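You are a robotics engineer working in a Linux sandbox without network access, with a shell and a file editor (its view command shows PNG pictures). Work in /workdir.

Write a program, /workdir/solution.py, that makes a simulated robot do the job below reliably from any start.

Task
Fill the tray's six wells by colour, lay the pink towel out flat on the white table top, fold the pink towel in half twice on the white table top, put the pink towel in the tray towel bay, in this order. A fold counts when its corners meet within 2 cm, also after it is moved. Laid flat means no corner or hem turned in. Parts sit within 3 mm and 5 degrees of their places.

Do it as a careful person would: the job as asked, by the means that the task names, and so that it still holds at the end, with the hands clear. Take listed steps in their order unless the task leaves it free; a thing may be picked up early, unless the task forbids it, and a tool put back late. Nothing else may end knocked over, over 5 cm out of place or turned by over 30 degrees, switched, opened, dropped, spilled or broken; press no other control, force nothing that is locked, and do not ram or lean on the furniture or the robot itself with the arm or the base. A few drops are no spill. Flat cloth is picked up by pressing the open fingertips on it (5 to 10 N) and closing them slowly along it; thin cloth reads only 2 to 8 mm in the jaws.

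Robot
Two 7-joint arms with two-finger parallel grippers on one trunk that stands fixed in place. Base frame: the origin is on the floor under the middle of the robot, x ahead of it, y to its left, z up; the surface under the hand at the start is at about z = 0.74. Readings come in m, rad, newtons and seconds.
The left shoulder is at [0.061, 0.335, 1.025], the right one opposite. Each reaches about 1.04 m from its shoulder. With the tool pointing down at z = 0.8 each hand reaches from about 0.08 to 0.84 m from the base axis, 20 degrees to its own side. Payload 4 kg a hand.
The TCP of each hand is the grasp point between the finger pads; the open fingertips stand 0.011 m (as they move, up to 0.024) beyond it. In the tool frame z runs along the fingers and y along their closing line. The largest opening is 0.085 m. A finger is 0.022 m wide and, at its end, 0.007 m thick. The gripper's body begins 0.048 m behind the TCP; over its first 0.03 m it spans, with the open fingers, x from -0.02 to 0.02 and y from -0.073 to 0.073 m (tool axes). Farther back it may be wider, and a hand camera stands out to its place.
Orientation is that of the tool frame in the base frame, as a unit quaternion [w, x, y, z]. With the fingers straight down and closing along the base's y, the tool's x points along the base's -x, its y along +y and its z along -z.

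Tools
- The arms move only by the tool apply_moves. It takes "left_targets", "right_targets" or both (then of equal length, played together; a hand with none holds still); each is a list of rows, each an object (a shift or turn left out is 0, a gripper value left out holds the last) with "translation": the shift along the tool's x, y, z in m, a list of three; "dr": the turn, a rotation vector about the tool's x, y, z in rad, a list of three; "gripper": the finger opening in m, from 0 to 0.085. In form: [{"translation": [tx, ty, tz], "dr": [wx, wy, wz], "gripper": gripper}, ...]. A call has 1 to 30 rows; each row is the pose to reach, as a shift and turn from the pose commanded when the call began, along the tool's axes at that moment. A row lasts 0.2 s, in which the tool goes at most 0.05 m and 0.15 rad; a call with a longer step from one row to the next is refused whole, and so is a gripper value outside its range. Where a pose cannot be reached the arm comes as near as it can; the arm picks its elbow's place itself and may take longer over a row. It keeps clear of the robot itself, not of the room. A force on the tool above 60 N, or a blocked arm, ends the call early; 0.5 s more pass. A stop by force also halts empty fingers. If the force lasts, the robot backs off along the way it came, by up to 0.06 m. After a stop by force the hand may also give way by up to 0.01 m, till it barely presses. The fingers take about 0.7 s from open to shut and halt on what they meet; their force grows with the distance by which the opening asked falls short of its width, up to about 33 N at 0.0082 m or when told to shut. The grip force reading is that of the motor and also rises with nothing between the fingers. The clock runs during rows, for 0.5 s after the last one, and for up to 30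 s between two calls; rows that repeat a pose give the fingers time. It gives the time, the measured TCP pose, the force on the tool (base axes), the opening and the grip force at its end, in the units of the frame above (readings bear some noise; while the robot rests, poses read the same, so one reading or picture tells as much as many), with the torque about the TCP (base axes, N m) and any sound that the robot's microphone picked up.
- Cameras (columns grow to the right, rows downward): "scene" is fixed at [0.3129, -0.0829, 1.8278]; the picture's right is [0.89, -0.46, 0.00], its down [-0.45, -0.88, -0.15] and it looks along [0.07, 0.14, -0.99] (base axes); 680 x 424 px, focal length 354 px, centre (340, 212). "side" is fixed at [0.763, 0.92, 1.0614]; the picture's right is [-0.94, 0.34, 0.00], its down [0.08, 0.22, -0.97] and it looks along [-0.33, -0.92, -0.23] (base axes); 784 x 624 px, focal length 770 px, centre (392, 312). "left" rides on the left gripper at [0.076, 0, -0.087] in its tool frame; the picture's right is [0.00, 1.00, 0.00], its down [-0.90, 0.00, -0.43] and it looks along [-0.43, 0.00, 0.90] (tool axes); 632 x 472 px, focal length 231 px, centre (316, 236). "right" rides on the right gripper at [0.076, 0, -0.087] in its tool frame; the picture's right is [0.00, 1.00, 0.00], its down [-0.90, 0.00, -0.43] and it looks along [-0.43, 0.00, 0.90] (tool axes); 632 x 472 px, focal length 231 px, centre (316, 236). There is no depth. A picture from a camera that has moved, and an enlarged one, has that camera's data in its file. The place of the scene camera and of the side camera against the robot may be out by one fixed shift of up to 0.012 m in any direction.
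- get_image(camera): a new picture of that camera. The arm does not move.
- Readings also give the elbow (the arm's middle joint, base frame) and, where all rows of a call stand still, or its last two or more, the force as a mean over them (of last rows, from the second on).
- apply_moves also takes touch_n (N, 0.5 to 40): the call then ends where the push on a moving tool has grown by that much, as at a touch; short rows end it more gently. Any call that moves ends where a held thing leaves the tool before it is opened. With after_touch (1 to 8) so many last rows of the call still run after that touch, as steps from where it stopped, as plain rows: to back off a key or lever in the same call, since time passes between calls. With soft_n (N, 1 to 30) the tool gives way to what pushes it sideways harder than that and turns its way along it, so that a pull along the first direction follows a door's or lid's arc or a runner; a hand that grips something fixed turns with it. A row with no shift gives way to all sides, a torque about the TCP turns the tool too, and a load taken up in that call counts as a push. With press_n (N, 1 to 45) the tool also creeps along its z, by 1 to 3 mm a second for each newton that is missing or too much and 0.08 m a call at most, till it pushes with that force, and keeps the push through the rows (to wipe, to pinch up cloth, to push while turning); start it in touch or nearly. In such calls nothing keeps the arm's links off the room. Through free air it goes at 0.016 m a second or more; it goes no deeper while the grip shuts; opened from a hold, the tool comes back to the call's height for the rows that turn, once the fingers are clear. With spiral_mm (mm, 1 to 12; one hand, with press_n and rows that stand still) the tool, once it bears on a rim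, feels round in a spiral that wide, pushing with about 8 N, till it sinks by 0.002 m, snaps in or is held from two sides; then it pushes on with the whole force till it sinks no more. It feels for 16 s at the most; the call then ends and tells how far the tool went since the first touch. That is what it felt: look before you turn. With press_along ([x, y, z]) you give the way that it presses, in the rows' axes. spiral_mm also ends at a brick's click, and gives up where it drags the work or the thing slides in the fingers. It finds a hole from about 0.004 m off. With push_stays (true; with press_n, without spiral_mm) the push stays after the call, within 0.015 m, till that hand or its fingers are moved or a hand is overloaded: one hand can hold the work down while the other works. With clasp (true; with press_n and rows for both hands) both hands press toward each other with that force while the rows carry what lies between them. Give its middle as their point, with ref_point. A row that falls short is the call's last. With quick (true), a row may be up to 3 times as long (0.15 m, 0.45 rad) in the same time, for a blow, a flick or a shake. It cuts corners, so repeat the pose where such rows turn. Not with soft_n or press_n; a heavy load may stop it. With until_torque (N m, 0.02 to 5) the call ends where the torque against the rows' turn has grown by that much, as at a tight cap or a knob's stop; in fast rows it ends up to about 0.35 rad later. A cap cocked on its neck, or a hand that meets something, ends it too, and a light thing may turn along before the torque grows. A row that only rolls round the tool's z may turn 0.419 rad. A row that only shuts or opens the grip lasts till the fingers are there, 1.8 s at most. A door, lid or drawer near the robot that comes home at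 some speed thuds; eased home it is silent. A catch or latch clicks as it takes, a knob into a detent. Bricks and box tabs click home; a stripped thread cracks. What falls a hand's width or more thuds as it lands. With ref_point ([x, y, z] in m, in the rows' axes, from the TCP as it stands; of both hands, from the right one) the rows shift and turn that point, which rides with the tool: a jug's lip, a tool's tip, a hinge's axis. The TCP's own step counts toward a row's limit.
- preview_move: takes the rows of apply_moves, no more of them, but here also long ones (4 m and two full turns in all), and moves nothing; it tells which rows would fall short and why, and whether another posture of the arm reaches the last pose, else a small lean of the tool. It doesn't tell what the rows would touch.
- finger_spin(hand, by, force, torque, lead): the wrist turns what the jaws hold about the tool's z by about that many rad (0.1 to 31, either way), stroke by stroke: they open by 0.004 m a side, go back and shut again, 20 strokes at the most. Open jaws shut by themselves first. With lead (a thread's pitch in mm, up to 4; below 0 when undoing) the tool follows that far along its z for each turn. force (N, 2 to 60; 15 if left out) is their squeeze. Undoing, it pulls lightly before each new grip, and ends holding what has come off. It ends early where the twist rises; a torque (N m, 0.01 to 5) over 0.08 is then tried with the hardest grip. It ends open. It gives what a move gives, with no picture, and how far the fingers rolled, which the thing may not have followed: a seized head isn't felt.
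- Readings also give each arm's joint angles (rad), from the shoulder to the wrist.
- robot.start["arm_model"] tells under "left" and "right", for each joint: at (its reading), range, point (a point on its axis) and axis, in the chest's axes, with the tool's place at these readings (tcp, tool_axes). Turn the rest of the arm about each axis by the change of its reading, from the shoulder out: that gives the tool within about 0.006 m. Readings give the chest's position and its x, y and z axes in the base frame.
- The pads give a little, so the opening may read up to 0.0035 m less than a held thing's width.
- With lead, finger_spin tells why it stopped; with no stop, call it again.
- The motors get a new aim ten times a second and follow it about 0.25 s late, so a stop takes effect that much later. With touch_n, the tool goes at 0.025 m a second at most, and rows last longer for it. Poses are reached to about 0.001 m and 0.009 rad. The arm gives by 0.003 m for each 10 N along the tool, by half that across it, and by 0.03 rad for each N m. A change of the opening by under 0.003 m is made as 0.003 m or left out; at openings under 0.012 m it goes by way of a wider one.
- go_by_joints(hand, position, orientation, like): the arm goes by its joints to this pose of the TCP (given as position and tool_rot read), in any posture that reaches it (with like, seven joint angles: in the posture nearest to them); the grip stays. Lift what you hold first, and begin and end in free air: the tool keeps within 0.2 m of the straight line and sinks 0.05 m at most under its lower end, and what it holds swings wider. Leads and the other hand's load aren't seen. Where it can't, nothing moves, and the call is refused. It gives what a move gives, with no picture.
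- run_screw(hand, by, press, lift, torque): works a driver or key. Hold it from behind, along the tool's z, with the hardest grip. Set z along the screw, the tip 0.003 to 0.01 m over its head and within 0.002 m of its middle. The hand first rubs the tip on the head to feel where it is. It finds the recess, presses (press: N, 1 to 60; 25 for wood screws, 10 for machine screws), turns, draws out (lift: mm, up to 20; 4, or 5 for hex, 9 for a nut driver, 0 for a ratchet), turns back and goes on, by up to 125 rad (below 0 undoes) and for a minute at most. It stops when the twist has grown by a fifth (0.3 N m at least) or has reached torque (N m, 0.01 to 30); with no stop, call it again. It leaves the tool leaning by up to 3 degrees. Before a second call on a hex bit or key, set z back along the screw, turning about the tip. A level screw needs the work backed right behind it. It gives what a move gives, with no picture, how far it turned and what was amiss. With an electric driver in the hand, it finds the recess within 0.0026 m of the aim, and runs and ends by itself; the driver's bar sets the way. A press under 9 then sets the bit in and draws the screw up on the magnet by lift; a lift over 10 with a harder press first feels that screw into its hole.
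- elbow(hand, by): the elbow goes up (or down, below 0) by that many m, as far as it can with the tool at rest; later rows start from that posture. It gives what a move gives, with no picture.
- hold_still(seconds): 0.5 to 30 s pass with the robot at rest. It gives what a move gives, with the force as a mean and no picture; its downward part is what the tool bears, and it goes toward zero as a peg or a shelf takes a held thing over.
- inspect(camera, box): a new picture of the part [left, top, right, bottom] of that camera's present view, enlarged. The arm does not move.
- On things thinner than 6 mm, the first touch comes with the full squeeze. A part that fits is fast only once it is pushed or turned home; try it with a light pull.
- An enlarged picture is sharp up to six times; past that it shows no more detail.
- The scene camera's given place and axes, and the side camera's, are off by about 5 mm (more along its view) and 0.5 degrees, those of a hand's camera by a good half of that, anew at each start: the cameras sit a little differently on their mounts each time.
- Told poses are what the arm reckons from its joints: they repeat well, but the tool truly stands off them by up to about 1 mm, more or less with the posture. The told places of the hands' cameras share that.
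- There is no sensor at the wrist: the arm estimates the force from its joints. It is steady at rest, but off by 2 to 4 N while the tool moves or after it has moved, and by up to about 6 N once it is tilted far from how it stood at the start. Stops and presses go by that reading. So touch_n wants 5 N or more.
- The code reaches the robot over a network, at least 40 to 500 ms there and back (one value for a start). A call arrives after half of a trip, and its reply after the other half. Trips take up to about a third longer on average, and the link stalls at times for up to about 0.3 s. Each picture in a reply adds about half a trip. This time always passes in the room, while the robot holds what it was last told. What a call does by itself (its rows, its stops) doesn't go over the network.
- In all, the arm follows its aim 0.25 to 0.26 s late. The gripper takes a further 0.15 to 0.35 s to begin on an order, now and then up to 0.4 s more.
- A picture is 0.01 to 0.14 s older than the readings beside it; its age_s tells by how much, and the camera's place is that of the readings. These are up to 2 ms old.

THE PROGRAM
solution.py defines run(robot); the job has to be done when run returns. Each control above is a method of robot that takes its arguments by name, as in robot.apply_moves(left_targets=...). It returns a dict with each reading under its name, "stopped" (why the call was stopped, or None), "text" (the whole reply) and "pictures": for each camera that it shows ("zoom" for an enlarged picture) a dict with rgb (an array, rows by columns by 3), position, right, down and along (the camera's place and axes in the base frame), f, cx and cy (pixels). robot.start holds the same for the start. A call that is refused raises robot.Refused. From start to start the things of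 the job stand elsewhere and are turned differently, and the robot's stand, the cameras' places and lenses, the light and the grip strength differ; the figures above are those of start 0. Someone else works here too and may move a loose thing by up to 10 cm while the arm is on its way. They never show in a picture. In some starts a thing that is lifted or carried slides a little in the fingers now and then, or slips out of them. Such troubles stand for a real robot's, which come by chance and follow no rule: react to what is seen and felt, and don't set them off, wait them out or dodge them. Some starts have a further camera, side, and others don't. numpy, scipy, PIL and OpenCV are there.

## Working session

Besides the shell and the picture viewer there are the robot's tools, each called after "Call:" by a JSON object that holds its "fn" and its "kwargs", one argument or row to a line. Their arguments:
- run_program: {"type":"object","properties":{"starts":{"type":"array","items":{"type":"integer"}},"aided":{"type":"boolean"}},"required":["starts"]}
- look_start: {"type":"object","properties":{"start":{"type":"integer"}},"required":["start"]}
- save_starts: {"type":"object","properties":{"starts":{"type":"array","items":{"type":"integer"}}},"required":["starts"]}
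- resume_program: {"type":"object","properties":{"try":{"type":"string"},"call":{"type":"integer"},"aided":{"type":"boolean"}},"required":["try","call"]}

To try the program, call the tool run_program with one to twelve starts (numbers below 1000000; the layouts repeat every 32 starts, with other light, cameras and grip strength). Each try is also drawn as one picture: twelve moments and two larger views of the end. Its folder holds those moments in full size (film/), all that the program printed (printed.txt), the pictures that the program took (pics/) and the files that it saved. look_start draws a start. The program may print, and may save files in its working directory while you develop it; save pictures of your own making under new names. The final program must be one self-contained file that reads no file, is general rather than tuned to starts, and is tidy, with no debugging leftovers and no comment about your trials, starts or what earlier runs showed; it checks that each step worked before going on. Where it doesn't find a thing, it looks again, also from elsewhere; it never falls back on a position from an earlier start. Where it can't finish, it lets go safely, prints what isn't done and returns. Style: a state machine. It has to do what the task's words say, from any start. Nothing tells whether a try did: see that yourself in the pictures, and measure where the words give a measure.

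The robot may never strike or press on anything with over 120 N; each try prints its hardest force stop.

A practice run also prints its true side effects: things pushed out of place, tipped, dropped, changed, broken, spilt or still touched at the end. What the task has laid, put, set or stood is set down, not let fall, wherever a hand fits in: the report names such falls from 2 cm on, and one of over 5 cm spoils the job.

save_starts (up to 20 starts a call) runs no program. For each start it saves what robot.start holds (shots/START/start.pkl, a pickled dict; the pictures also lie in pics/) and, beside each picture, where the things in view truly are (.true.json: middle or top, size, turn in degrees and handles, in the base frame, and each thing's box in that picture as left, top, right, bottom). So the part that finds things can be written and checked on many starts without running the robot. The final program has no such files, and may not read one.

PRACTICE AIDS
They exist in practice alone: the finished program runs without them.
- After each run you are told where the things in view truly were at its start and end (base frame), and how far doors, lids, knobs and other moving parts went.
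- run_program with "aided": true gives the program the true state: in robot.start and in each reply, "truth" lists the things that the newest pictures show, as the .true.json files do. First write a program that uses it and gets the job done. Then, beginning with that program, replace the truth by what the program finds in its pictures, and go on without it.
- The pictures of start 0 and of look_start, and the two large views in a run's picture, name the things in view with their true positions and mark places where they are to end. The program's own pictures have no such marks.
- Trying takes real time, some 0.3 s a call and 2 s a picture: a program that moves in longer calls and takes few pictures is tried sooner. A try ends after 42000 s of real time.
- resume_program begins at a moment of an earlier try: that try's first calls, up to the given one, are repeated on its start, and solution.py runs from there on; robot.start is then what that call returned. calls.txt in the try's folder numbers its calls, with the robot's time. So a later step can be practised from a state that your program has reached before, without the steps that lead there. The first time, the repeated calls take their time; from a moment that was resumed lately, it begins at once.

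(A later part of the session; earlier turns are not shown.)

View /workdir/dev/m1.png

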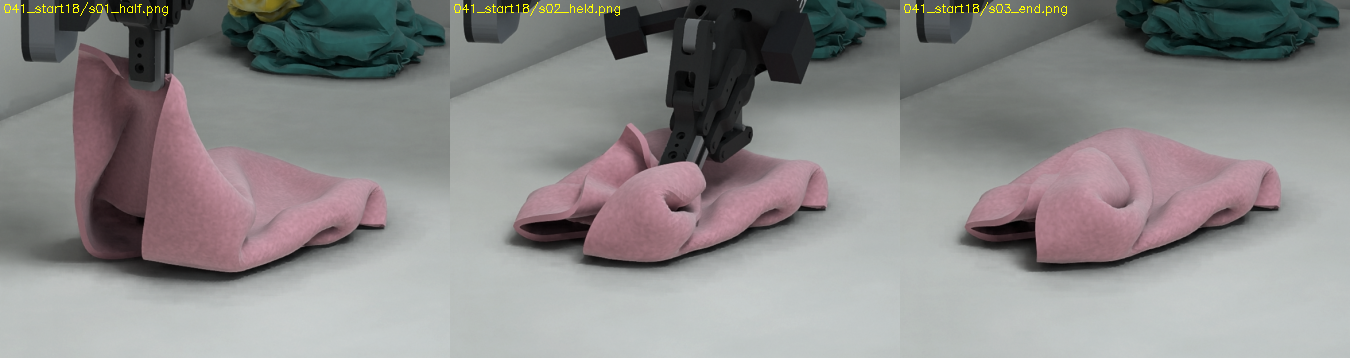

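```bash
cd /workdir; ls dev dev/src runs | head -150
```

```text
dev:
build.py
cams.py
col.py
dbg.py
e1.py
e10.py
e11.py
e12.py
e13.py
e14.py
e15.py
e16.py
e17.py
e18.py
e19.py
e2.py
e20.py
e21.py
e22.py
e23.py
e24.py
e3.py
e30.py
e31.py
ex.py
lib0.py
m1.png
m2.png
mk.sh
mont.py
off.py
r1.py
r2.py
res.sh
sh.sh
show.sh
sol.py
src
summ.py
summ2.py
t1.py
t10.py
t2.py
t3.py
t4.py
t5.py
t6.py
t7.py
t8.py
t9.py
util.py
xf.py
xg.py
xl.py

dev/src:
00_head.py
10_motion.py
20_vision.py
30_things.py
40_wells.py
50_relief.py
60_spread.py
70_fold.py
90_job.py

runs:
003_start0
004_start0
005_start0
006_start1
007_start0
007_start1
007_start11
007_start2
008_start1
008_start10
008_start11
008_start12
008_start2
008_start3
008_start4
008_start5
008_start6
008_start7
008_start8
008_start9
009_start1
009_start10
009_start11
009_start13
009_start3
009_start5
009_start7
009_start8
010_start13
010_start14
010_start15
010_start16
010_start17
010_start18
010_start5
010_start7
011_start18
012_start18
013_start18
014_start18
015_start18
016_start18
017_start18
018_start18
019_start18
020_start18
021_start18
022_start18
023_start18
024_start18
025_start18
026_start18
027_start18
028_start18
029_start18
030_start18
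031_start18
032_start18
033_start0
033_start1
033_start10
033_start11
033_start2
033_start3
033_start4
033_start5
033_start6
033_start7
033_start8
033_start9
034_start18
035_start18
036_start18
037_start18
038_start18
039_start18
040_start18
041_start18
```

```bash
cd /workdir/dev; wc src/*; cat src/00_head* src/10_motion*
```

```text
   60   212  1549 src/00_head.py
  191  1011  8656 src/10_motion.py
  240  1484 12043 src/20_vision.py
  296  1685 14174 src/30_things.py
  357  1970 18593 src/40_wells.py
  158   996  8115 src/50_relief.py
  322  1946 17074 src/60_spread.py
  141   956  8181 src/70_fold.py
   64   279  2922 src/90_job.py
 1829 10539 91307 total
"""Fill the tray's wells by colour, lay the towel flat, fold it twice and put it in the bay.

The job is a state machine (see Job.STATES). Every place that a hand goes to is
measured in pictures of the present start; only the shapes and colours of the
things and the robot's own build are known beforehand. Units: m, rad, N, s.
"""
import functools
import itertools
import math
from dataclasses import dataclass

import cv2
import numpy as np
from scipy.optimize import least_squares
from scipy.spatial.transform import Rotation

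HANDS = ("left", "right")
UP = np.array([0.0, 0.0, 1.0])
TABLE_Z = 0.74


class Setback(Exception):
    """A step did not work; the state machine decides how to go on."""


def unit(v):
    v = np.asarray(v, float)
    return v / np.maximum(np.linalg.norm(v, axis=-1, keepdims=True), 1e-12)


def norm(v):
    return np.linalg.norm(v, axis=-1)


def at_height(xy, z):
    xy = np.asarray(xy, float)[..., :2]
    return np.concatenate([xy, np.broadcast_to(z, xy.shape[:-1])[..., None]], -1)


def heading(angle):
    return np.stack([np.cos(angle), np.sin(angle)], -1)


def angle_of(v):
    return math.atan2(v[1], v[0])


def left_of(v):
    """The level vector a quarter turn anticlockwise from v."""
    return np.stack([-v[..., 1], v[..., 0]], -1)


def nearest_turn(angle, to, period=2 * math.pi):
    """The angle, changed by whole periods to lie nearest to another."""
    return to + (angle - to + period / 2) % period - period / 2


def turn_about(rotvec):
    return Rotation.from_rotvec(rotvec).as_matrix()


# ------------------------------------------------------------------ the arms

TOOL_DOWN = np.diag([-1.0, 1.0, -1.0])
FULL_OPEN = 0.085
ROW_TIME = 0.2
MAX_ROWS = 30
WRIST_TO_TCP = 0.309
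WRIST_RANGE = (0.262, 0.718)      # distance of the wrist from the shoulder
YAW_RANGE = math.radians(135)     # to either side of the last joint's middle


def tip_length(opening):
    """How far the fingertips stand beyond the TCP; they swing on links."""
    return math.sqrt(0.057 ** 2 - (opening / 2 - 0.006) ** 2) - 0.0327


def hand_boxes(opening):
    """The hand as boxes in the tool frame: an array of (low corner, high corner)."""
    gap, tip = opening / 2, tip_length(opening)
    finger = [((-0.011, gap, tip - 0.010), (0.011, gap + 0.008, tip)),
              ((-0.011, gap, tip - 0.036), (0.011, gap + 0.015, tip - 0.010)),
              ((-0.020, gap, -0.05), (0.020, min(gap + 0.042, 0.074), tip - 0.036))]
    mirrored = [((a[0], -b[1], a[2]), (b[0], -a[1], b[2])) for a, b in finger]
    rest = [((-0.022, -0.074, -0.085), (0.022, 0.074, -0.048)),
            ((-0.047, -0.047, -0.300), (0.047, 0.047, -0.075)),
            ((-0.072, -0.018, -0.115), (-0.030, 0.018, -0.072)),
            ((0.040, -0.020, -0.125), (0.105, 0.020, -0.072))]
    return np.array(finger + mirrored + rest)


class Pose:
    """A place of the TCP. The tool points down, turned by yaw about the vertical
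    (not wrapped), then leant so that the fingers point along the level vector lean."""

    def __init__(self, xyz, yaw, lean=(0.0, 0.0), grip=None):
        self.xyz = np.array(xyz, float)
        self.yaw = float(yaw)
        self.lean = np.array(lean, float)
        self.grip = grip

    @classmethod
    def of(cls, xyz, rot, near_yaw):
        z = rot[:, 2]
        lean = unit(z[:2]) * math.atan2(norm(z[:2]), -z[2])
        level = turn_about([lean[1], -lean[0], 0.0]).T @ rot @ TOOL_DOWN
        return cls(xyz, nearest_turn(angle_of(level[:, 0]), near_yaw), lean)

    def rot(self):
        return turn_about([self.lean[1], -self.lean[0], 0.0]) @ turn_about(UP * self.yaw) @ TOOL_DOWN

    def but(self, xyz=None, z=None, by=0.0, yaw=None, lean=None, grip=None):
        xyz = self.xyz if xyz is None else xyz
        return Pose((xyz if z is None else at_height(xyz, z)) + np.asarray(by),
                    self.yaw if yaw is None else yaw, self.lean if lean is None else lean, grip)

    def towards(self, other, share):
        return Pose(self.xyz + share * (other.xyz - self.xyz), self.yaw + share * (other.yaw - self.yaw),
                    self.lean + share * (other.lean - self.lean), other.grip)

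    def turn_to(self, other):
        return math.hypot(other.yaw - self.yaw, norm(other.lean - self.lean))

    def clearance(self, opening, points):
        """The distance of each point from the hand."""
        local = ((points - self.xyz) @ self.rot)[:, None]
        boxes = hand_boxes(opening)
        return norm(np.maximum(np.maximum(boxes[:, 0] - local, local - boxes[:, 1]), 0)).min(1)


class Arms:
    """Moves the hands along paths of poses and keeps their latest readings."""

    def __init__(self, robot):
        self.robot = robot
        self.reading = robot.start
        chest = np.array(robot.start["chest position"])
        self.shoulder = {h: chest + robot.start["arm_model"][h]["point"][1] for h in HANDS}
        self.opening = {h: FULL_OPEN for h in HANDS}
        self.aim = {}
        for h in HANDS:
            self.forget_aim(h)

    def pose(self, hand):
        """The measured pose."""
        w, x, y, z = self.reading[hand + "_tool_rot"]
        near = self.aim[hand].yaw if hand in self.aim else self.yaw_by_joints(hand)
        return Pose.of(self.reading[hand + "_position"], Rotation.from_quat([x, y, z, w]).as_matrix(), near)

    def yaw_by_joints(self, hand):
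        roll = self.reading[hand + "_joint angles"][6] * (-1 if hand == "left" else 1)
        return self.middle_yaw(hand, self.reading[hand + "_position"]) + roll

    def forget_aim(self, hand):
        self.aim.pop(hand, None)
        self.aim[hand] = self.pose(hand)

    def width(self, hand):
        return self.reading[hand + "_grip_width"]

    def middle_yaw(self, hand, xy):
        """The yaw at which the last joint is in the middle of its range."""
        return angle_of(np.asarray(xy)[:2] - self.shoulder[hand][:2]) - math.pi

    def reaches(self, hand, pose):
        wrist = pose.xyz - WRIST_TO_TCP * pose.rot[:, 2]
        return (WRIST_RANGE[0] <= norm(wrist - self.shoulder[hand]) <= WRIST_RANGE[1]
                and abs(pose.yaw - self.middle_yaw(hand, wrist)) <= YAW_RANGE)

    def leant_into_reach(self, hand, pose):
        """The pose, leant as little as it takes for the arm to get there."""
        outward = unit((pose.xyz - self.shoulder[hand])[:2])
        for lean in sorted(np.arange(-0.5, 1.1, 0.04), key=abs):
            leant = pose.but(lean=pose.lean + lean * outward, grip=pose.grip)
            if self.reaches(hand, leant):
                return leant
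        return pose

    def move(self, paths, speed=0.24, rest=0, **options):
        """Goes through the poses given for each hand, all hands in step. Returns why
        it was stopped, or None; a pose that is not reached counts as a stop."""
        tracks = self._tracks({h: p if isinstance(p, list) else [p] for h, p in paths.items()}, speed, rest)
        count = len(next(iter(tracks.values())))
        start = 0
        while start < count:
            end = start + 1
            while end < min(count, start + MAX_ROWS) and all(
                    self.aim[h].turn_to(t[end]) < 2.9 for h, t in tracks.items()):
                end += 1
            stopped = self._play({h: t[start:end] for h, t in tracks.items()}, options)
            if stopped:
                return stopped
            start = end
        return None

    def _tracks(self, paths, speed, rest):
        tracks = {h: [] for h in paths}
        last = {h: self.aim[h] for h in paths}
        for goals in zip(*paths.values()):
            goals = dict(zip(paths, goals))
            rows = max(max(norm(g.xyz - last[h].xyz) / (speed * ROW_TIME), last[h].turn_to(g) / 0.14)
                       for h, g in goals.items())
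            rows = max(1, math.ceil(rows))
            for h, goal in goals.items():
                tracks[h] += [last[h].towards(goal, (i + 1) / rows) for i in range(rows)]
            last = goals
        return {h: t + t[-1:] * rest for h, t in tracks.items()}

    def _play(self, tracks, options):
        targets = {}
        for h, track in tracks.items():
            aim = self.aim[h]
            rows = targets[h + "_targets"] = []
            for pose in track:
                rows.append({"translation": (aim.rot.T @ (pose.xyz - aim.xyz)).tolist(),
                             "dr": Rotation.from_matrix(aim.rot.T @ pose.rot).as_rotvec().tolist()})
                if pose.grip is not None:
                    rows[-1]["gripper"] = self.opening[h] = float(np.clip(pose.grip, 0, FULL_OPEN))
        self.reading = self.robot.apply_moves(**targets, **options)
        stopped = self.reading["stopped"]
        if not stopped and "out of reach" in self.reading["text"]:
            stopped = "out of reach"
        for h, track in tracks.items():
            measured = self.pose(h) if stopped else Pose.of(self.pose(h).xyz, self.pose(h).rot, track[-1].yaw)
            settled = not stopped and not options and norm(measured.xyz - track[-1].xyz) < 0.002
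            self.aim[h] = track[-1].towards(measured, 0.3 if settled else 1.0)
        return stopped

    def go(self, paths, **options):
        """A move that has to get to its end."""
        stopped = self.move(paths, **options)
        if stopped:
            raise Setback("a move was stopped: " + stopped)

    def grip(self, hand, opening):
        return self.move({hand: self.aim[hand].but(grip=opening)})

    def swing(self, hand, pose):
        """Goes through free air by the joints and ends with the elbow up."""
        side = -1 if hand == "left" else 1
        middle = self.middle_yaw(hand, pose.xyz)
        like = [side * (middle + math.pi), 0.5, 0.0, 1.5, 0.0, 1.1, side * (pose.yaw - middle)]
        x, y, z, w = Rotation.from_matrix(pose.rot).as_quat().tolist()
        try:
            self.reading = self.robot.go_by_joints(hand=hand, position=pose.xyz.tolist(),
                                                   orientation=[w, x, y, z], like=like)
        except self.robot.Refused as refusal:
            raise Setback(f"the {hand} arm finds no way: {refusal}") from None
        self.forget_aim(hand)
```

```bash
cd /workdir/dev; cat src/60_spread.py src/70_fold.py src/90_job.py
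```

```text
# ------------------------------------------------------------------ handling cloth

PINCH_OPENING = 0.040
PINCH_FORCE = 7
HOVER = 0.06
EMPTY_JAWS = 0.0015
TOWEL_SIDE = 0.31
BEST_WORK_PLACE = np.array([0.49, 0.0])     # where both hands reach all of the towel
FORWARD = np.array([1.0, 0.0])


def tips_at(xy, z, yaw, lean=(0.0, 0.0), opening=0.005):
    """The pose with the fingertips at a place."""
    pose = Pose(at_height(xy, z), yaw, lean)
    return pose.but(by=-pose.rot[:, 2] * tip_length(opening))


def closing_yaw(direction):
    """A yaw at which the jaws close along a level direction."""
    return angle_of(direction) - math.pi / 2


def hand_points(pose):
    """Points on the hand's boxes, for keeping the other hand off them."""
    shares = np.array(list(itertools.product((0, 1), (0, 1), (0, 0.33, 0.67, 1))))
    boxes = hand_boxes(PINCH_OPENING)
    return pose.xyz + (boxes[:, :1] + shares * (boxes[:, 1:] - boxes[:, :1])).reshape(-1, 3) @ pose.rot.T


class ClothHands:
    """Pinching, holding and letting go of cloth, and looking at it."""

    def __init__(self, arms, eyes):
        self.arms, self.eyes = arms, eyes
        self.table_z = eyes.table_z
        self.towel_at = None
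        self.latest = None          # the latest relief

    def within_reach(self, paths):
        return {h: [self.arms.leant_into_reach(h, pose) for pose in path] for h, path in paths.items()}

    def fly(self, goals, height=0.20):
        """Takes empty hands up, across and down to their goals."""
        paths = {}
        for h, goal in goals.items():
            ends = [p.but(z=max(p.xyz[2], self.table_z + height)) for p in (self.arms.aim[h], goal)]
            paths[h] = [ends[0].towards(ends[1], k / 5) for k in range(6)] + [goal]
        self.arms.go(self.within_reach(paths))

    def aside(self, hand):
        """The pose of a hand that is out of the way."""
        xy = (0.36, 0.56 if hand == "left" else -0.66)
        yaw = np.clip(self.arms.aim[hand].yaw, *(self.arms.middle_yaw(hand, xy) + np.array([-1.9, 1.9])))
        return Pose(at_height(xy, self.table_z + 0.32), yaw)

    # -- looking

    def facing(self, xy, distance, leans=((0.0, 0.0),)):
        """Poses of the left hand that have a place in the middle of what its camera sees past the
        fingers, one for each lean, and leant further all alike if the arm's reach calls for it."""
        outward = unit(xy - self.arms.shoulder["left"][:2])
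        yaw = nearest_turn(math.pi, self.arms.middle_yaw("left", xy))
        for extra in sorted(np.arange(-0.4, 0.9, 0.04), key=abs):
            poses = [Pose(at_height(xy, self.table_z), yaw, lean + extra * outward) for lean in leans]
            poses = [pose.but(by=-pose.rot @ [0.076 - 0.09 * distance, 0.0, distance - 0.087]) for pose in poses]
            if all(self.arms.reaches("left", pose) for pose in poses):
                return poses
        raise Setback("the left hand cannot look at the towel")

    def towel_bounds(self, view):
        """The corners of a box round the towel, if a view shows it."""
        places = grid((0.12, -0.85), (1.1, 0.7), 0.005)
        patch = largest_patch(plan_map([view], "pink", places, self.table_z + 2 * LAYER) > 0.5)
        return (places[patch].min(0), places[patch].max(0)) if patch.sum() > 200 else None

    def find_towel(self):
        """Looks where the towel was last seen, then over the whole table. Returns a box round it."""
        known = [] if self.towel_at is None else [self.towel_at]
        for xy in known + [np.array(xy) for xy in ((0.62, 0.2), (0.5, -0.15), (0.45, 0.4))]:
            for _ in range(3):
                self.fly({"left": self.facing(xy, 0.44)[0], "right": self.aside("right")})
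                bounds = self.towel_bounds(self.eyes.look("left"))
                if bounds is None:
                    break
                self.towel_at = np.mean(bounds, 0)
                if norm(self.towel_at - xy) < 0.08:
                    return bounds
                xy = self.towel_at
        raise Setback("the towel is not in sight")

    def relief(self):
        """Measures the towel in three enlarged pictures from different places."""
        low, high = self.find_towel()
        low, high = low - 0.025, high + 0.025
        box = at_height(list(itertools.product(*zip(low, high))), self.table_z + LAYER)
        distance = np.clip(1.15 * (high - low).max(), 0.28, 0.44)
        views = []
        for pose in self.facing(self.towel_at, distance, 0.15 * heading(np.radians([0, 120, 240]))):
            self.arms.go({"left": pose})
            views.append(self.eyes.close_up(self.eyes.look("left"), "left", box, margin=0))
        self.latest = Relief(views, low, high, self.table_z)
        keep(self.latest, low, high)
        return self.latest

    # -- choosing poses

    def leanings(self, hand, spot, yaw, z):
        """The reachable poses with the open fingertips round a spot, each with what its lean costs."""
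        options = []
        for roll, pitch in itertools.product((0, 0.17, -0.17, 0.35, -0.35, 0.5, -0.5), (0, 0.12, -0.12, 0.24)):
            pose = tips_at(spot.xy, z, yaw, roll * left_of(spot.inward) + pitch * spot.inward, PINCH_OPENING)
            if self.arms.reaches(hand, pose) and self.arms.reaches(hand, pose.but(by=UP * HOVER)):
                options.append((abs(roll) + 3 * abs(pitch), pose))
        return options

    def apart(self, left, right):
        """Whether the hands, and the arms as seen from above, are clear of each other."""
        arms = [np.linspace(self.arms.shoulder[h], p.xyz - WRIST_TO_TCP * p.rot[:, 2], 12)[:, :2]
                for h, p in zip(HANDS, (left, right))]
        return (norm(arms[0][:, None] - arms[1]).min() > 0.17
                and left.clearance(PINCH_OPENING, hand_points(right)).min() > 0.02
                and right.clearance(PINCH_OPENING, hand_points(left)).min() > 0.02)

    def side_by_side(self, spots, yaws, z):
        """The cost and the poses of the least leaning way to have both hands at their spots."""
        options = itertools.product(*(self.leanings(h, spots[h], yaws[h], z) for h in HANDS))
        for (a, left), (b, right) in sorted(options, key=lambda o: o[0][0] ** 2 + o[1][0] ** 2)[:120]:
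            if self.apart(left, right):
                return a + b, {"left": left, "right": right}
        return math.inf, None

    # -- pinching

    def displacement(self, hand, relief, xy, reach):
        """How far the towel's outline round a place seems to be from where the relief has it."""
        half, z = 0.035, self.table_z + LAYER / 2
        patch = relief.value(relief.covered, grid(xy - half, xy + half, CELL)).astype(np.float32)
        places = at_height(grid(xy - half - reach, xy + half + reach, CELL), z)
        view = self.eyes.close_up(self.eyes.look(hand), hand, places[::20, ::20])
        pixels = view.project(places)
        shown, seen = view.sample(view.mask("pink"), pixels), view.sees(pixels).astype(np.float32)
        misses = (cv2.matchTemplate(seen - shown, patch, cv2.TM_CCORR) + cv2.matchTemplate(shown, 1 - patch, cv2.TM_CCORR)
                  + 0.1 * cv2.matchTemplate(1 - seen, np.ones_like(patch), cv2.TM_CCORR)) / patch.size
        offset = np.array(np.unravel_index(misses.argmin(), misses.shape)) * CELL - reach
        note('displacement', hand, offset * 1000, misses.min(), seen.mean())
        if misses.min() > 0.1 or np.abs(offset).max() > reach - 2 * CELL:
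            raise Setback("the towel is not where it was")
        return offset

    def pinch(self, poses, opening=PINCH_OPENING, force=PINCH_FORCE):
        """Presses the open fingertips on the cloth and closes them along it."""
        arms = self.arms
        self.fly({h: pose.but(by=UP * HOVER, grip=opening) for h, pose in poses.items()})
        arms.go({h: pose.but(by=UP * 0.006) for h, pose in poses.items()}, speed=0.15)
        for _ in range(4):
            arms.go({h: arms.aim[h].but() for h in poses}, rest=4, press_n=force)
            if all(arms.reading[h + "_force"][2] > force / 2 for h in poses):
                break
        arms.go({h: arms.aim[h].but(grip=0.0) for h in poses}, press_n=force)
        note('pinched', {h: arms.width(h) for h in poses})
        self.check_hold(poses)

    def check_hold(self, hands):
        for hand in hands:
            if self.arms.width(hand) < EMPTY_JAWS:
                raise Setback(f"the {hand} hand has no hold on the towel")

    def let_go(self, hands, opening=PINCH_OPENING):
        self.arms.go({h: self.arms.aim[h].but(grip=opening) for h in hands})
        self.arms.go(self.within_reach({h: [self.arms.aim[h].but(by=UP * HOVER)] for h in hands}))


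# ------------------------------------------------------------------ laying the towel flat

class Spreader:
    """The states that open the towel out. It is lifted by the best hem in sight and drawn
    down onto the table, which bares more of its hems, until it is held by two corners."""

    def __init__(self, cloth):
        self.cloth, self.arms = cloth, cloth.arms
        self.table_z = cloth.table_z
        self.place = None           # the middle of the free room on the table
        self.relief = None
        self.plan = None
        self.chance = np.random.default_rng(0)

    def find_room(self, tray):
        self.place = np.array([BEST_WORK_PLACE[0], min(-0.03, tray.top[1] - 0.152 - 0.045 - TOWEL_SIDE / 2)])
        return "look at towel"

    def look(self):
        relief = self.relief = self.cloth.relief()
        in_place = norm(relief.middle - self.place) < 0.07
        note('relief', relief.middle, 'area', relief.area, 'corners', len(relief.corners), 'flat', relief.flat_corners() is not None)
        if in_place and relief.flat_corners() is not None:
            return "first fold"
        if norm(relief.middle - self.place) < 0.2:
            for pair in relief.hem_pairs()[:40:3]:
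                self.plan = self.plan_for_two(*pair)
                if self.plan:
                    return "spread by two"
        return "spread by one"

    def plan_for_two(self, a, b):
        """The poses that pinch a hem at two spots and those that set it down, or None."""
        plans = []
        for spots, trail in (({"left": a, "right": b}, FORWARD), ({"left": b, "right": a}, -FORWARD)):
            across = spots["left"].xy - spots["right"].xy
            if unit(across)[1] < -0.5:
                continue
            middle = self.place - (TOWEL_SIDE / 2 - 0.02) * trail
            spare = max(0.0, TOWEL_SIDE - 2 * CORNER_INSET - norm(across)) / 2
            middle = middle + [0, spare * (spots["left"].at_corner - spots["right"].at_corner)]
            ends = {h: Spot(middle + [0, side * norm(across) / 2], trail) for h, side in zip(HANDS, (1, -1))}
            for flips in itertools.product((0, math.pi), repeat=2):
                yaws = {h: nearest_turn(closing_yaw(spots[h].inward) + flip, self.arms.middle_yaw(h, spots[h].xy))
                        for h, flip in zip(HANDS, flips)}
                end_yaws = {h: yaws[h] + nearest_turn(angle_of(trail) - angle_of(spots[h].inward), 0) for h in HANDS}
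                cost, take = self.cloth.side_by_side(spots, yaws, self.table_z + LAYER)
                if take:
                    end_cost, put = self.cloth.side_by_side(ends, end_yaws, self.table_z + 2 * LAYER)
                    twist = sum((end_yaws[h] - self.arms.middle_yaw(h, ends[h].xy)) ** 2 for h in HANDS)
                    if put:
                        plans.append((cost + 0.5 * end_cost + 0.03 * twist, take, put, trail, a.at_corner and b.at_corner))
        return min(plans, key=lambda plan: plan[0])[1:] if plans else None

    def by_two(self):
        cloth, arms = self.cloth, self.arms
        take, put, trail, whole_hem = self.plan
        note('two', {h: (p.xyz, round(p.yaw, 2), p.lean) for h, p in take.items()}, trail, whole_hem)
        cloth.pinch(take)
        hang = TOWEL_SIDE + (0.02 if whole_hem else 0.08)
        put = {h: pose.but(by=-pose.rot[:, 2] * (tip_length(0.005) - tip_length(PINCH_OPENING))) for h, pose in put.items()}

        def over(back, up):
            return {h: pose.but(by=at_height(back * trail, up)) for h, pose in put.items()}
        raised = {h: arms.aim[h].but(by=UP * 0.10) for h in HANDS}
        arms.go(cloth.within_reach(self.together([raised, *self.turning(raised, over(0.30, hang))])), rest=2)
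        cloth.check_hold(HANDS)
        peek('hang')
        arms.go(cloth.within_reach(self.together(
            [over(0.29, 0.30), *(over(s - 0.02, s) for s in (0.25, 0.19, 0.13, 0.07)), over(-0.006, 0.025), put])), speed=0.2)
        cloth.let_go(HANDS)
        cloth.towel_at = self.place
        return "look at towel"

    @staticmethod
    def together(steps):
        return {h: [step[h] for step in steps] for h in steps[0]}

    @staticmethod
    def turning(start, end, count=6):
        """Steps from one pair of poses to another in which the hands come no nearer or farther on the way."""
        first, last = ((poses["left"].xyz - poses["right"].xyz)[:2] for poses in (start, end))
        steps = []
        for share in np.linspace(0, 1, count + 1)[1:]:
            step = {h: start[h].towards(end[h], share) for h in HANDS}
            middle = (step["left"].xyz + step["right"].xyz) / 2
            angle = angle_of(first) + share * nearest_turn(angle_of(last) - angle_of(first), 0)
            half = at_height(heading(angle) * ((1 - share) * norm(first) + share * norm(last)) / 2, 0.0)
            steps.append({h: step[h].but(xyz=middle + side * half) for h, side in zip(HANDS, (1, -1))})
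        return steps

    def lone_spots(self):
        """Spots for one hand: flat corners, then flat hems, then the outline's far ends."""
        relief = self.relief
        spots = [(0.1 + 0.1 * spot.at_corner, spot) for spot, _ in relief.hem_spots()]
        spots += [(0.0, Spot(xy + 0.016 * inward, inward)) for xy, inward in zip(relief.outline[::8], relief.inward[::8])]
        return [spot for _, spot in sorted(
            spots, key=lambda s: -s[0] - norm(s[1].xy - relief.middle) - 0.03 * self.chance.random())]

    def by_one(self):
        cloth, arms = self.cloth, self.arms
        for spot in self.lone_spots():
            jaws = spot.xy + np.outer(np.linspace(0, 0.024, 9), spot.inward)
            z = self.table_z + max(LAYER, np.median(self.relief.value(self.relief.height, jaws)))
            options = [(cost + 0.1 * abs(yaw - arms.middle_yaw(h, spot.xy)), h, pose) for h in HANDS
                       for yaw in [nearest_turn(closing_yaw(spot.inward), arms.middle_yaw(h, spot.xy), math.pi)]
                       for cost, pose in cloth.leanings(h, spot, yaw, z)]
            if options:
                break
        else:
            raise Setback("the towel is out of reach")
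        _, hand, take = min(options, key=lambda option: option[0])
        note('one', hand, take.xyz, take.lean, spot.at_corner)
        other = HANDS[hand == "left"]
        cloth.fly({other: cloth.aside(other)})
        cloth.pinch({hand: take})
        ends = [(self.place - 0.17 * trail, trail) for trail in heading(np.radians([-35, 35, 145, 215]))]
        xy, trail = min(ends, key=lambda end: abs(take.yaw + nearest_turn(angle_of(end[1]) - angle_of(spot.inward), 0)
                                                  - arms.middle_yaw(hand, end[0]))
                        + 3 * norm(end[0] - arms.shoulder[hand][:2]))
        yaw = take.yaw + nearest_turn(angle_of(trail) - angle_of(spot.inward), 0)
        put = tips_at(xy, self.table_z + 2 * LAYER, yaw)

        def over(back, up):
            return put.but(by=at_height(back * trail, up))
        start = arms.aim[hand]
        lifted = [start.but(by=at_height(0.25 * up * unit(self.place - spot.xy) * [0, 1], up)) for up in (0.1, 0.2, 0.3, 0.42)]
        arms.go(cloth.within_reach({hand: lifted + [lifted[-1].towards(over(0.36, 0.44), k / 4) for k in range(1, 5)]}), rest=2)
        cloth.check_hold([hand])
        peek('hang')
        arms.go(cloth.within_reach({hand: [over(0.35, 0.39), *(over(s - 0.02, s) for s in (0.31, 0.25, 0.19, 0.13, 0.07)),
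                                           over(-0.006, 0.025), put]}), speed=0.2)
        cloth.let_go([hand])
        cloth.towel_at = self.place
        return "look at towel"

    def put_down(self):
        """After a setback: lowers whatever is still held onto the table and lets go."""
        arms, cloth = self.arms, self.cloth
        held = [h for h in HANDS if arms.opening[h] == 0]
        if held:
            middle = np.mean([arms.aim[h].xyz for h in held], 0)
            if middle[2] > self.table_z + 0.08 and any(arms.width(h) >= EMPTY_JAWS for h in held):
                shift = self.place - middle[:2]
                arms.move(cloth.within_reach({h: [arms.aim[h].but(by=at_height(shift, 0.0)), arms.aim[h].but(
                    z=self.table_z + 0.06, by=at_height(shift - 0.1 * FORWARD, 0.0))] for h in held}), speed=0.2)
            cloth.let_go(held)
        return "look at towel"


# ------------------------------------------------------------------ folding and stowing the towel

# In the second fold the inner layer goes round a smaller bend than the outer one and ends up
# further out. The first fold is laid askew, so that each end of the towel takes half of that.
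FAN = math.pi * LAYER
SKEW = FAN / 2
END_INSET, END_OPENING = 0.030, 0.044       # the pinch on two layers
STACK_INSET, STACK_OPENING = 0.035, 0.050   # the pinch on four layers
SIDE_INSET = 0.050
FOUR_LAYERS = 0.0125


def arc(start, end, apex, shares):
    """Places on the way of a hem that is turned over; lower than a half circle, so the cloth stays slack."""
    shares = np.asarray(shares)[:, None]
    return start + (end - start) * (1 - np.cos(shares * math.pi)) / 2 + UP * apex * np.sin(shares * math.pi)


class Folder:
    """The states that fold the towel and put it in the bay."""

    def __init__(self, cloth):
        self.cloth, self.arms = cloth, cloth.arms
        self.table_z = cloth.table_z
        self.under = self.over = None   # the corners of the first fold's layers, by side
        self.stack = self.to_left = self.to_far = None

    def first_fold(self):
        """Both hands take the far corners and lay them on the near ones."""
        cloth, arms, relief = self.cloth, self.arms, self.cloth.latest
        corners = relief.flat_corners()
        corners = np.roll(corners, -np.argmax(corners @ [1, -1]), 0)
        far, near = {"right": corners[0], "left": corners[1]}, {"left": corners[2], "right": corners[3]}
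        to_left = unit(far["left"] - far["right"] + near["left"] - near["right"])
        to_far = -left_of(to_left)
        sides = dict(zip(HANDS, (1, -1)))
        spots = {h: Spot(far[h] - HEM_INSET * to_far - side * CORNER_INSET * to_left, -to_far) for h, side in sides.items()}
        yaws = {h: nearest_turn(closing_yaw(to_far), arms.middle_yaw(h, relief.middle), math.pi) for h in HANDS}
        take = cloth.side_by_side(spots, yaws, self.table_z + LAYER)[1]
        if take is None:
            raise Setback("the far corners are out of reach")
        top = {h: arms.leant_into_reach(h, tips_at((spots[h].xy + near[h]) / 2, self.table_z + 0.125, yaws[h])) for h in HANDS}
        cloth.fly({h: top[h].but(grip=PINCH_OPENING) for h in HANDS})
        before = {h: cloth.displacement(h, relief, near[h], 0.012) for h in HANDS}
        cloth.pinch(take)
        tell('pinched1')
        rise = {h: arc(arms.aim[h].xyz, at_height(2 * top[h].xyz - arms.aim[h].xyz, arms.aim[h].xyz[2]),
                       top[h].xyz[2] - arms.aim[h].xyz[2], np.arange(1, 6) / 12) for h in HANDS}
        arms.go(cloth.within_reach({h: [take[h].towards(top[h], k / 6).but(xyz=xyz) for k, xyz in enumerate(rise[h], 1)] + [top[h]]
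                                    for h in HANDS}), speed=0.2, rest=1)
        cloth.check_hold(HANDS)
        drawn = {h: cloth.displacement(h, relief, near[h], 0.036) - before[h] for h in HANDS}
        tell('top1')
        self.under = {h: near[h] + drawn[h] for h in HANDS}
        self.over = {h: self.under[h] - SKEW * (to_left + side * to_far) for h, side in sides.items()}
        ends = {h: self.over[h] - side * CORNER_INSET * to_left + (drawn[h] @ to_far + HEM_INSET + 0.004) * to_far
                for h, side in sides.items()}
        note('fold1', 'drawn', drawn, 'under', self.under, 'over', self.over, 'ends', ends)
        paths = {}
        for h in HANDS:
            end = tips_at(ends[h], self.table_z + 0.014, yaws[h])
            fall = arc(at_height(2 * top[h].xyz - end.xyz, end.xyz[2]), end.xyz, top[h].xyz[2] - end.xyz[2], np.arange(7, 13) / 12)
            paths[h] = [end.but(xyz=xyz) for xyz in fall]
        arms.go(cloth.within_reach(paths), speed=0.2)
        cloth.check_hold(HANDS)
        tell('held1')
        cloth.let_go(HANDS)
        self.to_left, self.to_far = to_left, to_far
        cloth.towel_at = relief.middle - 0.07 * to_far
        return "check first fold"

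    def check_first(self):
        self.cloth.relief()
        return "second fold"

    def second_fold(self):
        """The right hand takes the left end and lays it on the right end."""
        cloth, arms, relief = self.cloth, self.arms, self.cloth.latest
        left, right = ((self.under[h] + self.over[h]) / 2 for h in HANDS)
        to_left, to_far = self.to_left, self.to_far
        start = left - END_INSET * to_left + SIDE_INSET * to_far
        yaw = nearest_turn(closing_yaw(to_left), arms.middle_yaw("right", relief.middle), math.pi)
        take = arms.leant_into_reach("right", tips_at(start, self.table_z + 2 * LAYER, yaw, opening=END_OPENING))
        top = tips_at(start - 0.125 * to_left, self.table_z + 0.125, yaw)
        cloth.fly({"left": cloth.aside("left"), "right": top.but(grip=END_OPENING)})
        before = cloth.displacement("right", relief, right, 0.012)
        cloth.pinch({"right": take}, END_OPENING)
        tell('pinched2')
        now = arms.aim["right"]
        rise = arc(now.xyz, at_height(2 * top.xyz - now.xyz, now.xyz[2]), top.xyz[2] - now.xyz[2], np.arange(1, 7) / 12)
        arms.go(cloth.within_reach({"right": [now.towards(top, k / 6).but(xyz=xyz) for k, xyz in enumerate(rise, 1)]}), speed=0.2, rest=1)
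        cloth.check_hold(["right"])
        drawn = cloth.displacement("right", relief, right, 0.036) - before
        tell('top2')
        self.stack = right + drawn
        end = at_height(self.stack + SIDE_INSET * to_far + (END_INSET + drawn @ to_left + 0.017) * to_left, self.table_z + 0.035)
        note('fold2', 'drawn', drawn, 'stack', self.stack, 'start', start, 'end', end)
        tips = top.xyz - UP * tip_length(0.005)
        fall = arc(at_height(2 * tips - end, end[2]), end, tips[2] - end[2], np.arange(7, 13) / 12)
        arms.go({"right": [tips_at(xyz, xyz[2], yaw, min(1.0, k / 5) * 0.96 * to_left) for k, xyz in enumerate(fall, 1)]}, speed=0.2)
        cloth.check_hold(["right"])
        tell('held2')
        arms.go({"right": arms.aim["right"].but(by=UP * 0.004, grip=0.030)})
        now = arms.aim["right"]
        arms.go({"right": [now.but(by=-0.05 * now.rot[:, 2]), tips_at(end[:2] - 0.1 * to_left, self.table_z + 0.18, yaw)]})
        cloth.towel_at = self.stack + 0.075 * (to_left + to_far)
        return "check second fold"

    def check_second(self):
        self.cloth.relief()
        return "stow"

    def stow(self, tray):
        """The left hand takes all four layers next to the corners and draws the packet down into the bay."""
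        cloth, arms, relief = self.cloth, self.arms, self.cloth.latest
        start = self.stack + STACK_INSET * self.to_left + SIDE_INSET * self.to_far
        yaw = nearest_turn(closing_yaw(self.to_left), arms.middle_yaw("left", start), math.pi)
        take = arms.leant_into_reach("left", tips_at(start, self.table_z + 4 * LAYER, yaw, opening=STACK_OPENING))
        cloth.pinch({"left": take}, STACK_OPENING, 8)
        if arms.width("left") < FOUR_LAYERS:
            raise Setback("the pinch has not caught all four layers")
        trail = tray.rot[:2, 1]
        turn = nearest_turn(angle_of(trail) - angle_of(self.to_left), 0)
        end = tray.place([0.0, BAY_SHIFT])[:2] + (turn_about(UP * turn) @ at_height(start - relief.middle, 0.0))[:2] + 0.015 * trail
        floor = self.table_z + TRAY_FLOOR
        lift = [tips_at(start + d * self.to_left, self.table_z + z, yaw) for d, z in ((0.03, 0.08), (0.07, 0.175))]
        lay = [tips_at(end + d * trail, floor + z, yaw + turn) for d, z in ((0.09, 0.17), (0.09, 0.118), (0.057, 0.089), (0.012, 0.06), (-0.012, 0.047), (0.0, 0.012))]
        arms.go(cloth.within_reach({"left": lift + [lift[-1].towards(lay[0], k / 4) for k in range(1, 5)]}), speed=0.18, rest=2)
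        cloth.check_hold(["left"])
        tell('carried')
        arms.go(cloth.within_reach({"left": lay[1:]}), speed=0.12)
        arms.go({"left": arms.aim["left"].but(grip=STACK_OPENING)}, press_n=5)
        arms.go(cloth.within_reach({"left": [arms.aim["left"].but(by=UP * 0.08)]}))
        cloth.towel_at = tray.place([0.0, BAY_SHIFT])[:2]
        return "check bay"

    def check_bay(self):
        self.cloth.relief()
        return "done"


# ------------------------------------------------------------------ the state machine

class Job:
    def __init__(self, robot):
        self.arms = Arms(robot)
        self.eyes = Eyes(robot, self.arms)
        self.wells = wells = WellFiller(self.arms, self.eyes)
        self.cloth = ClothHands(self.arms, self.eyes)
        self.spreader = spreader = Spreader(self.cloth)
        self.folder = folder = Folder(self.cloth)
        # state: (what it does, the state that follows a setback, how often it may be entered)
        self.states = {
            "prepare": (self.prepare, "prepare", 2),
            "locate tray": (wells.locate_tray, "locate tray", 4),
            "survey": (wells.survey, "survey", 10),
            "choose": (wells.choose, "survey", 25),
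            "approach": (wells.approach, "survey", 30),
            "grasp": (wells.grasp, "let go", 20),
            "carry": (wells.carry, "let go", 20),
            "insert": (wells.insert, "let go", 20),
            "release": (wells.release, "survey", 15),
            "check wells": (wells.check, "survey", 6),
            "find room": (lambda: spreader.find_room(wells.tray), "find room", 3),
            "look at towel": (spreader.look, "look at towel", 9),
            "spread by one": (spreader.by_one, "put down", 20),
            "spread by two": (spreader.by_two, "put down", 30),
            "put down": (spreader.put_down, "look at towel", 20),
            "first fold": (folder.first_fold, "put down", 6),
            "check first fold": (folder.check_first, "look at towel", 6),
            "second fold": (folder.second_fold, "put down", 6),
            "check second fold": (folder.check_second, "look at towel", 6),
            "stow": (lambda: folder.stow(wells.tray), "put down", 6),
            "check bay": (folder.check_bay, "done", 6),
            "let go": (self.let_go, "survey", 10),
        }

    def prepare(self):
        """Brings both arms into their easy posture, the right one out of the way."""
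        for hand, xy in (("right", (0.40, -0.45)), ("left", (0.45, 0.30))):
            self.arms.swing(hand, Pose(at_height(xy, TABLE_Z + 0.30), self.arms.middle_yaw(hand, xy)))
        return "locate tray"

    def let_go(self):
        arms = self.arms
        arms.grip("left", min(FULL_OPEN, arms.width("left") + 0.01))
        self.wells.held = None
        return "survey"

    def run(self, state="prepare"):
        visits = dict.fromkeys(self.states, 0)
        while state != "done":
            action, after_setback, allowed = self.states[state]
            visits[state] += 1
            if visits[state] > allowed:
                print("given up in", state)
                return
            note('==', state, self.wells.target)
            try:
                state = action()
            except Setback as setback:
                print(f"{state}: {setback}")
                state = after_setback
```

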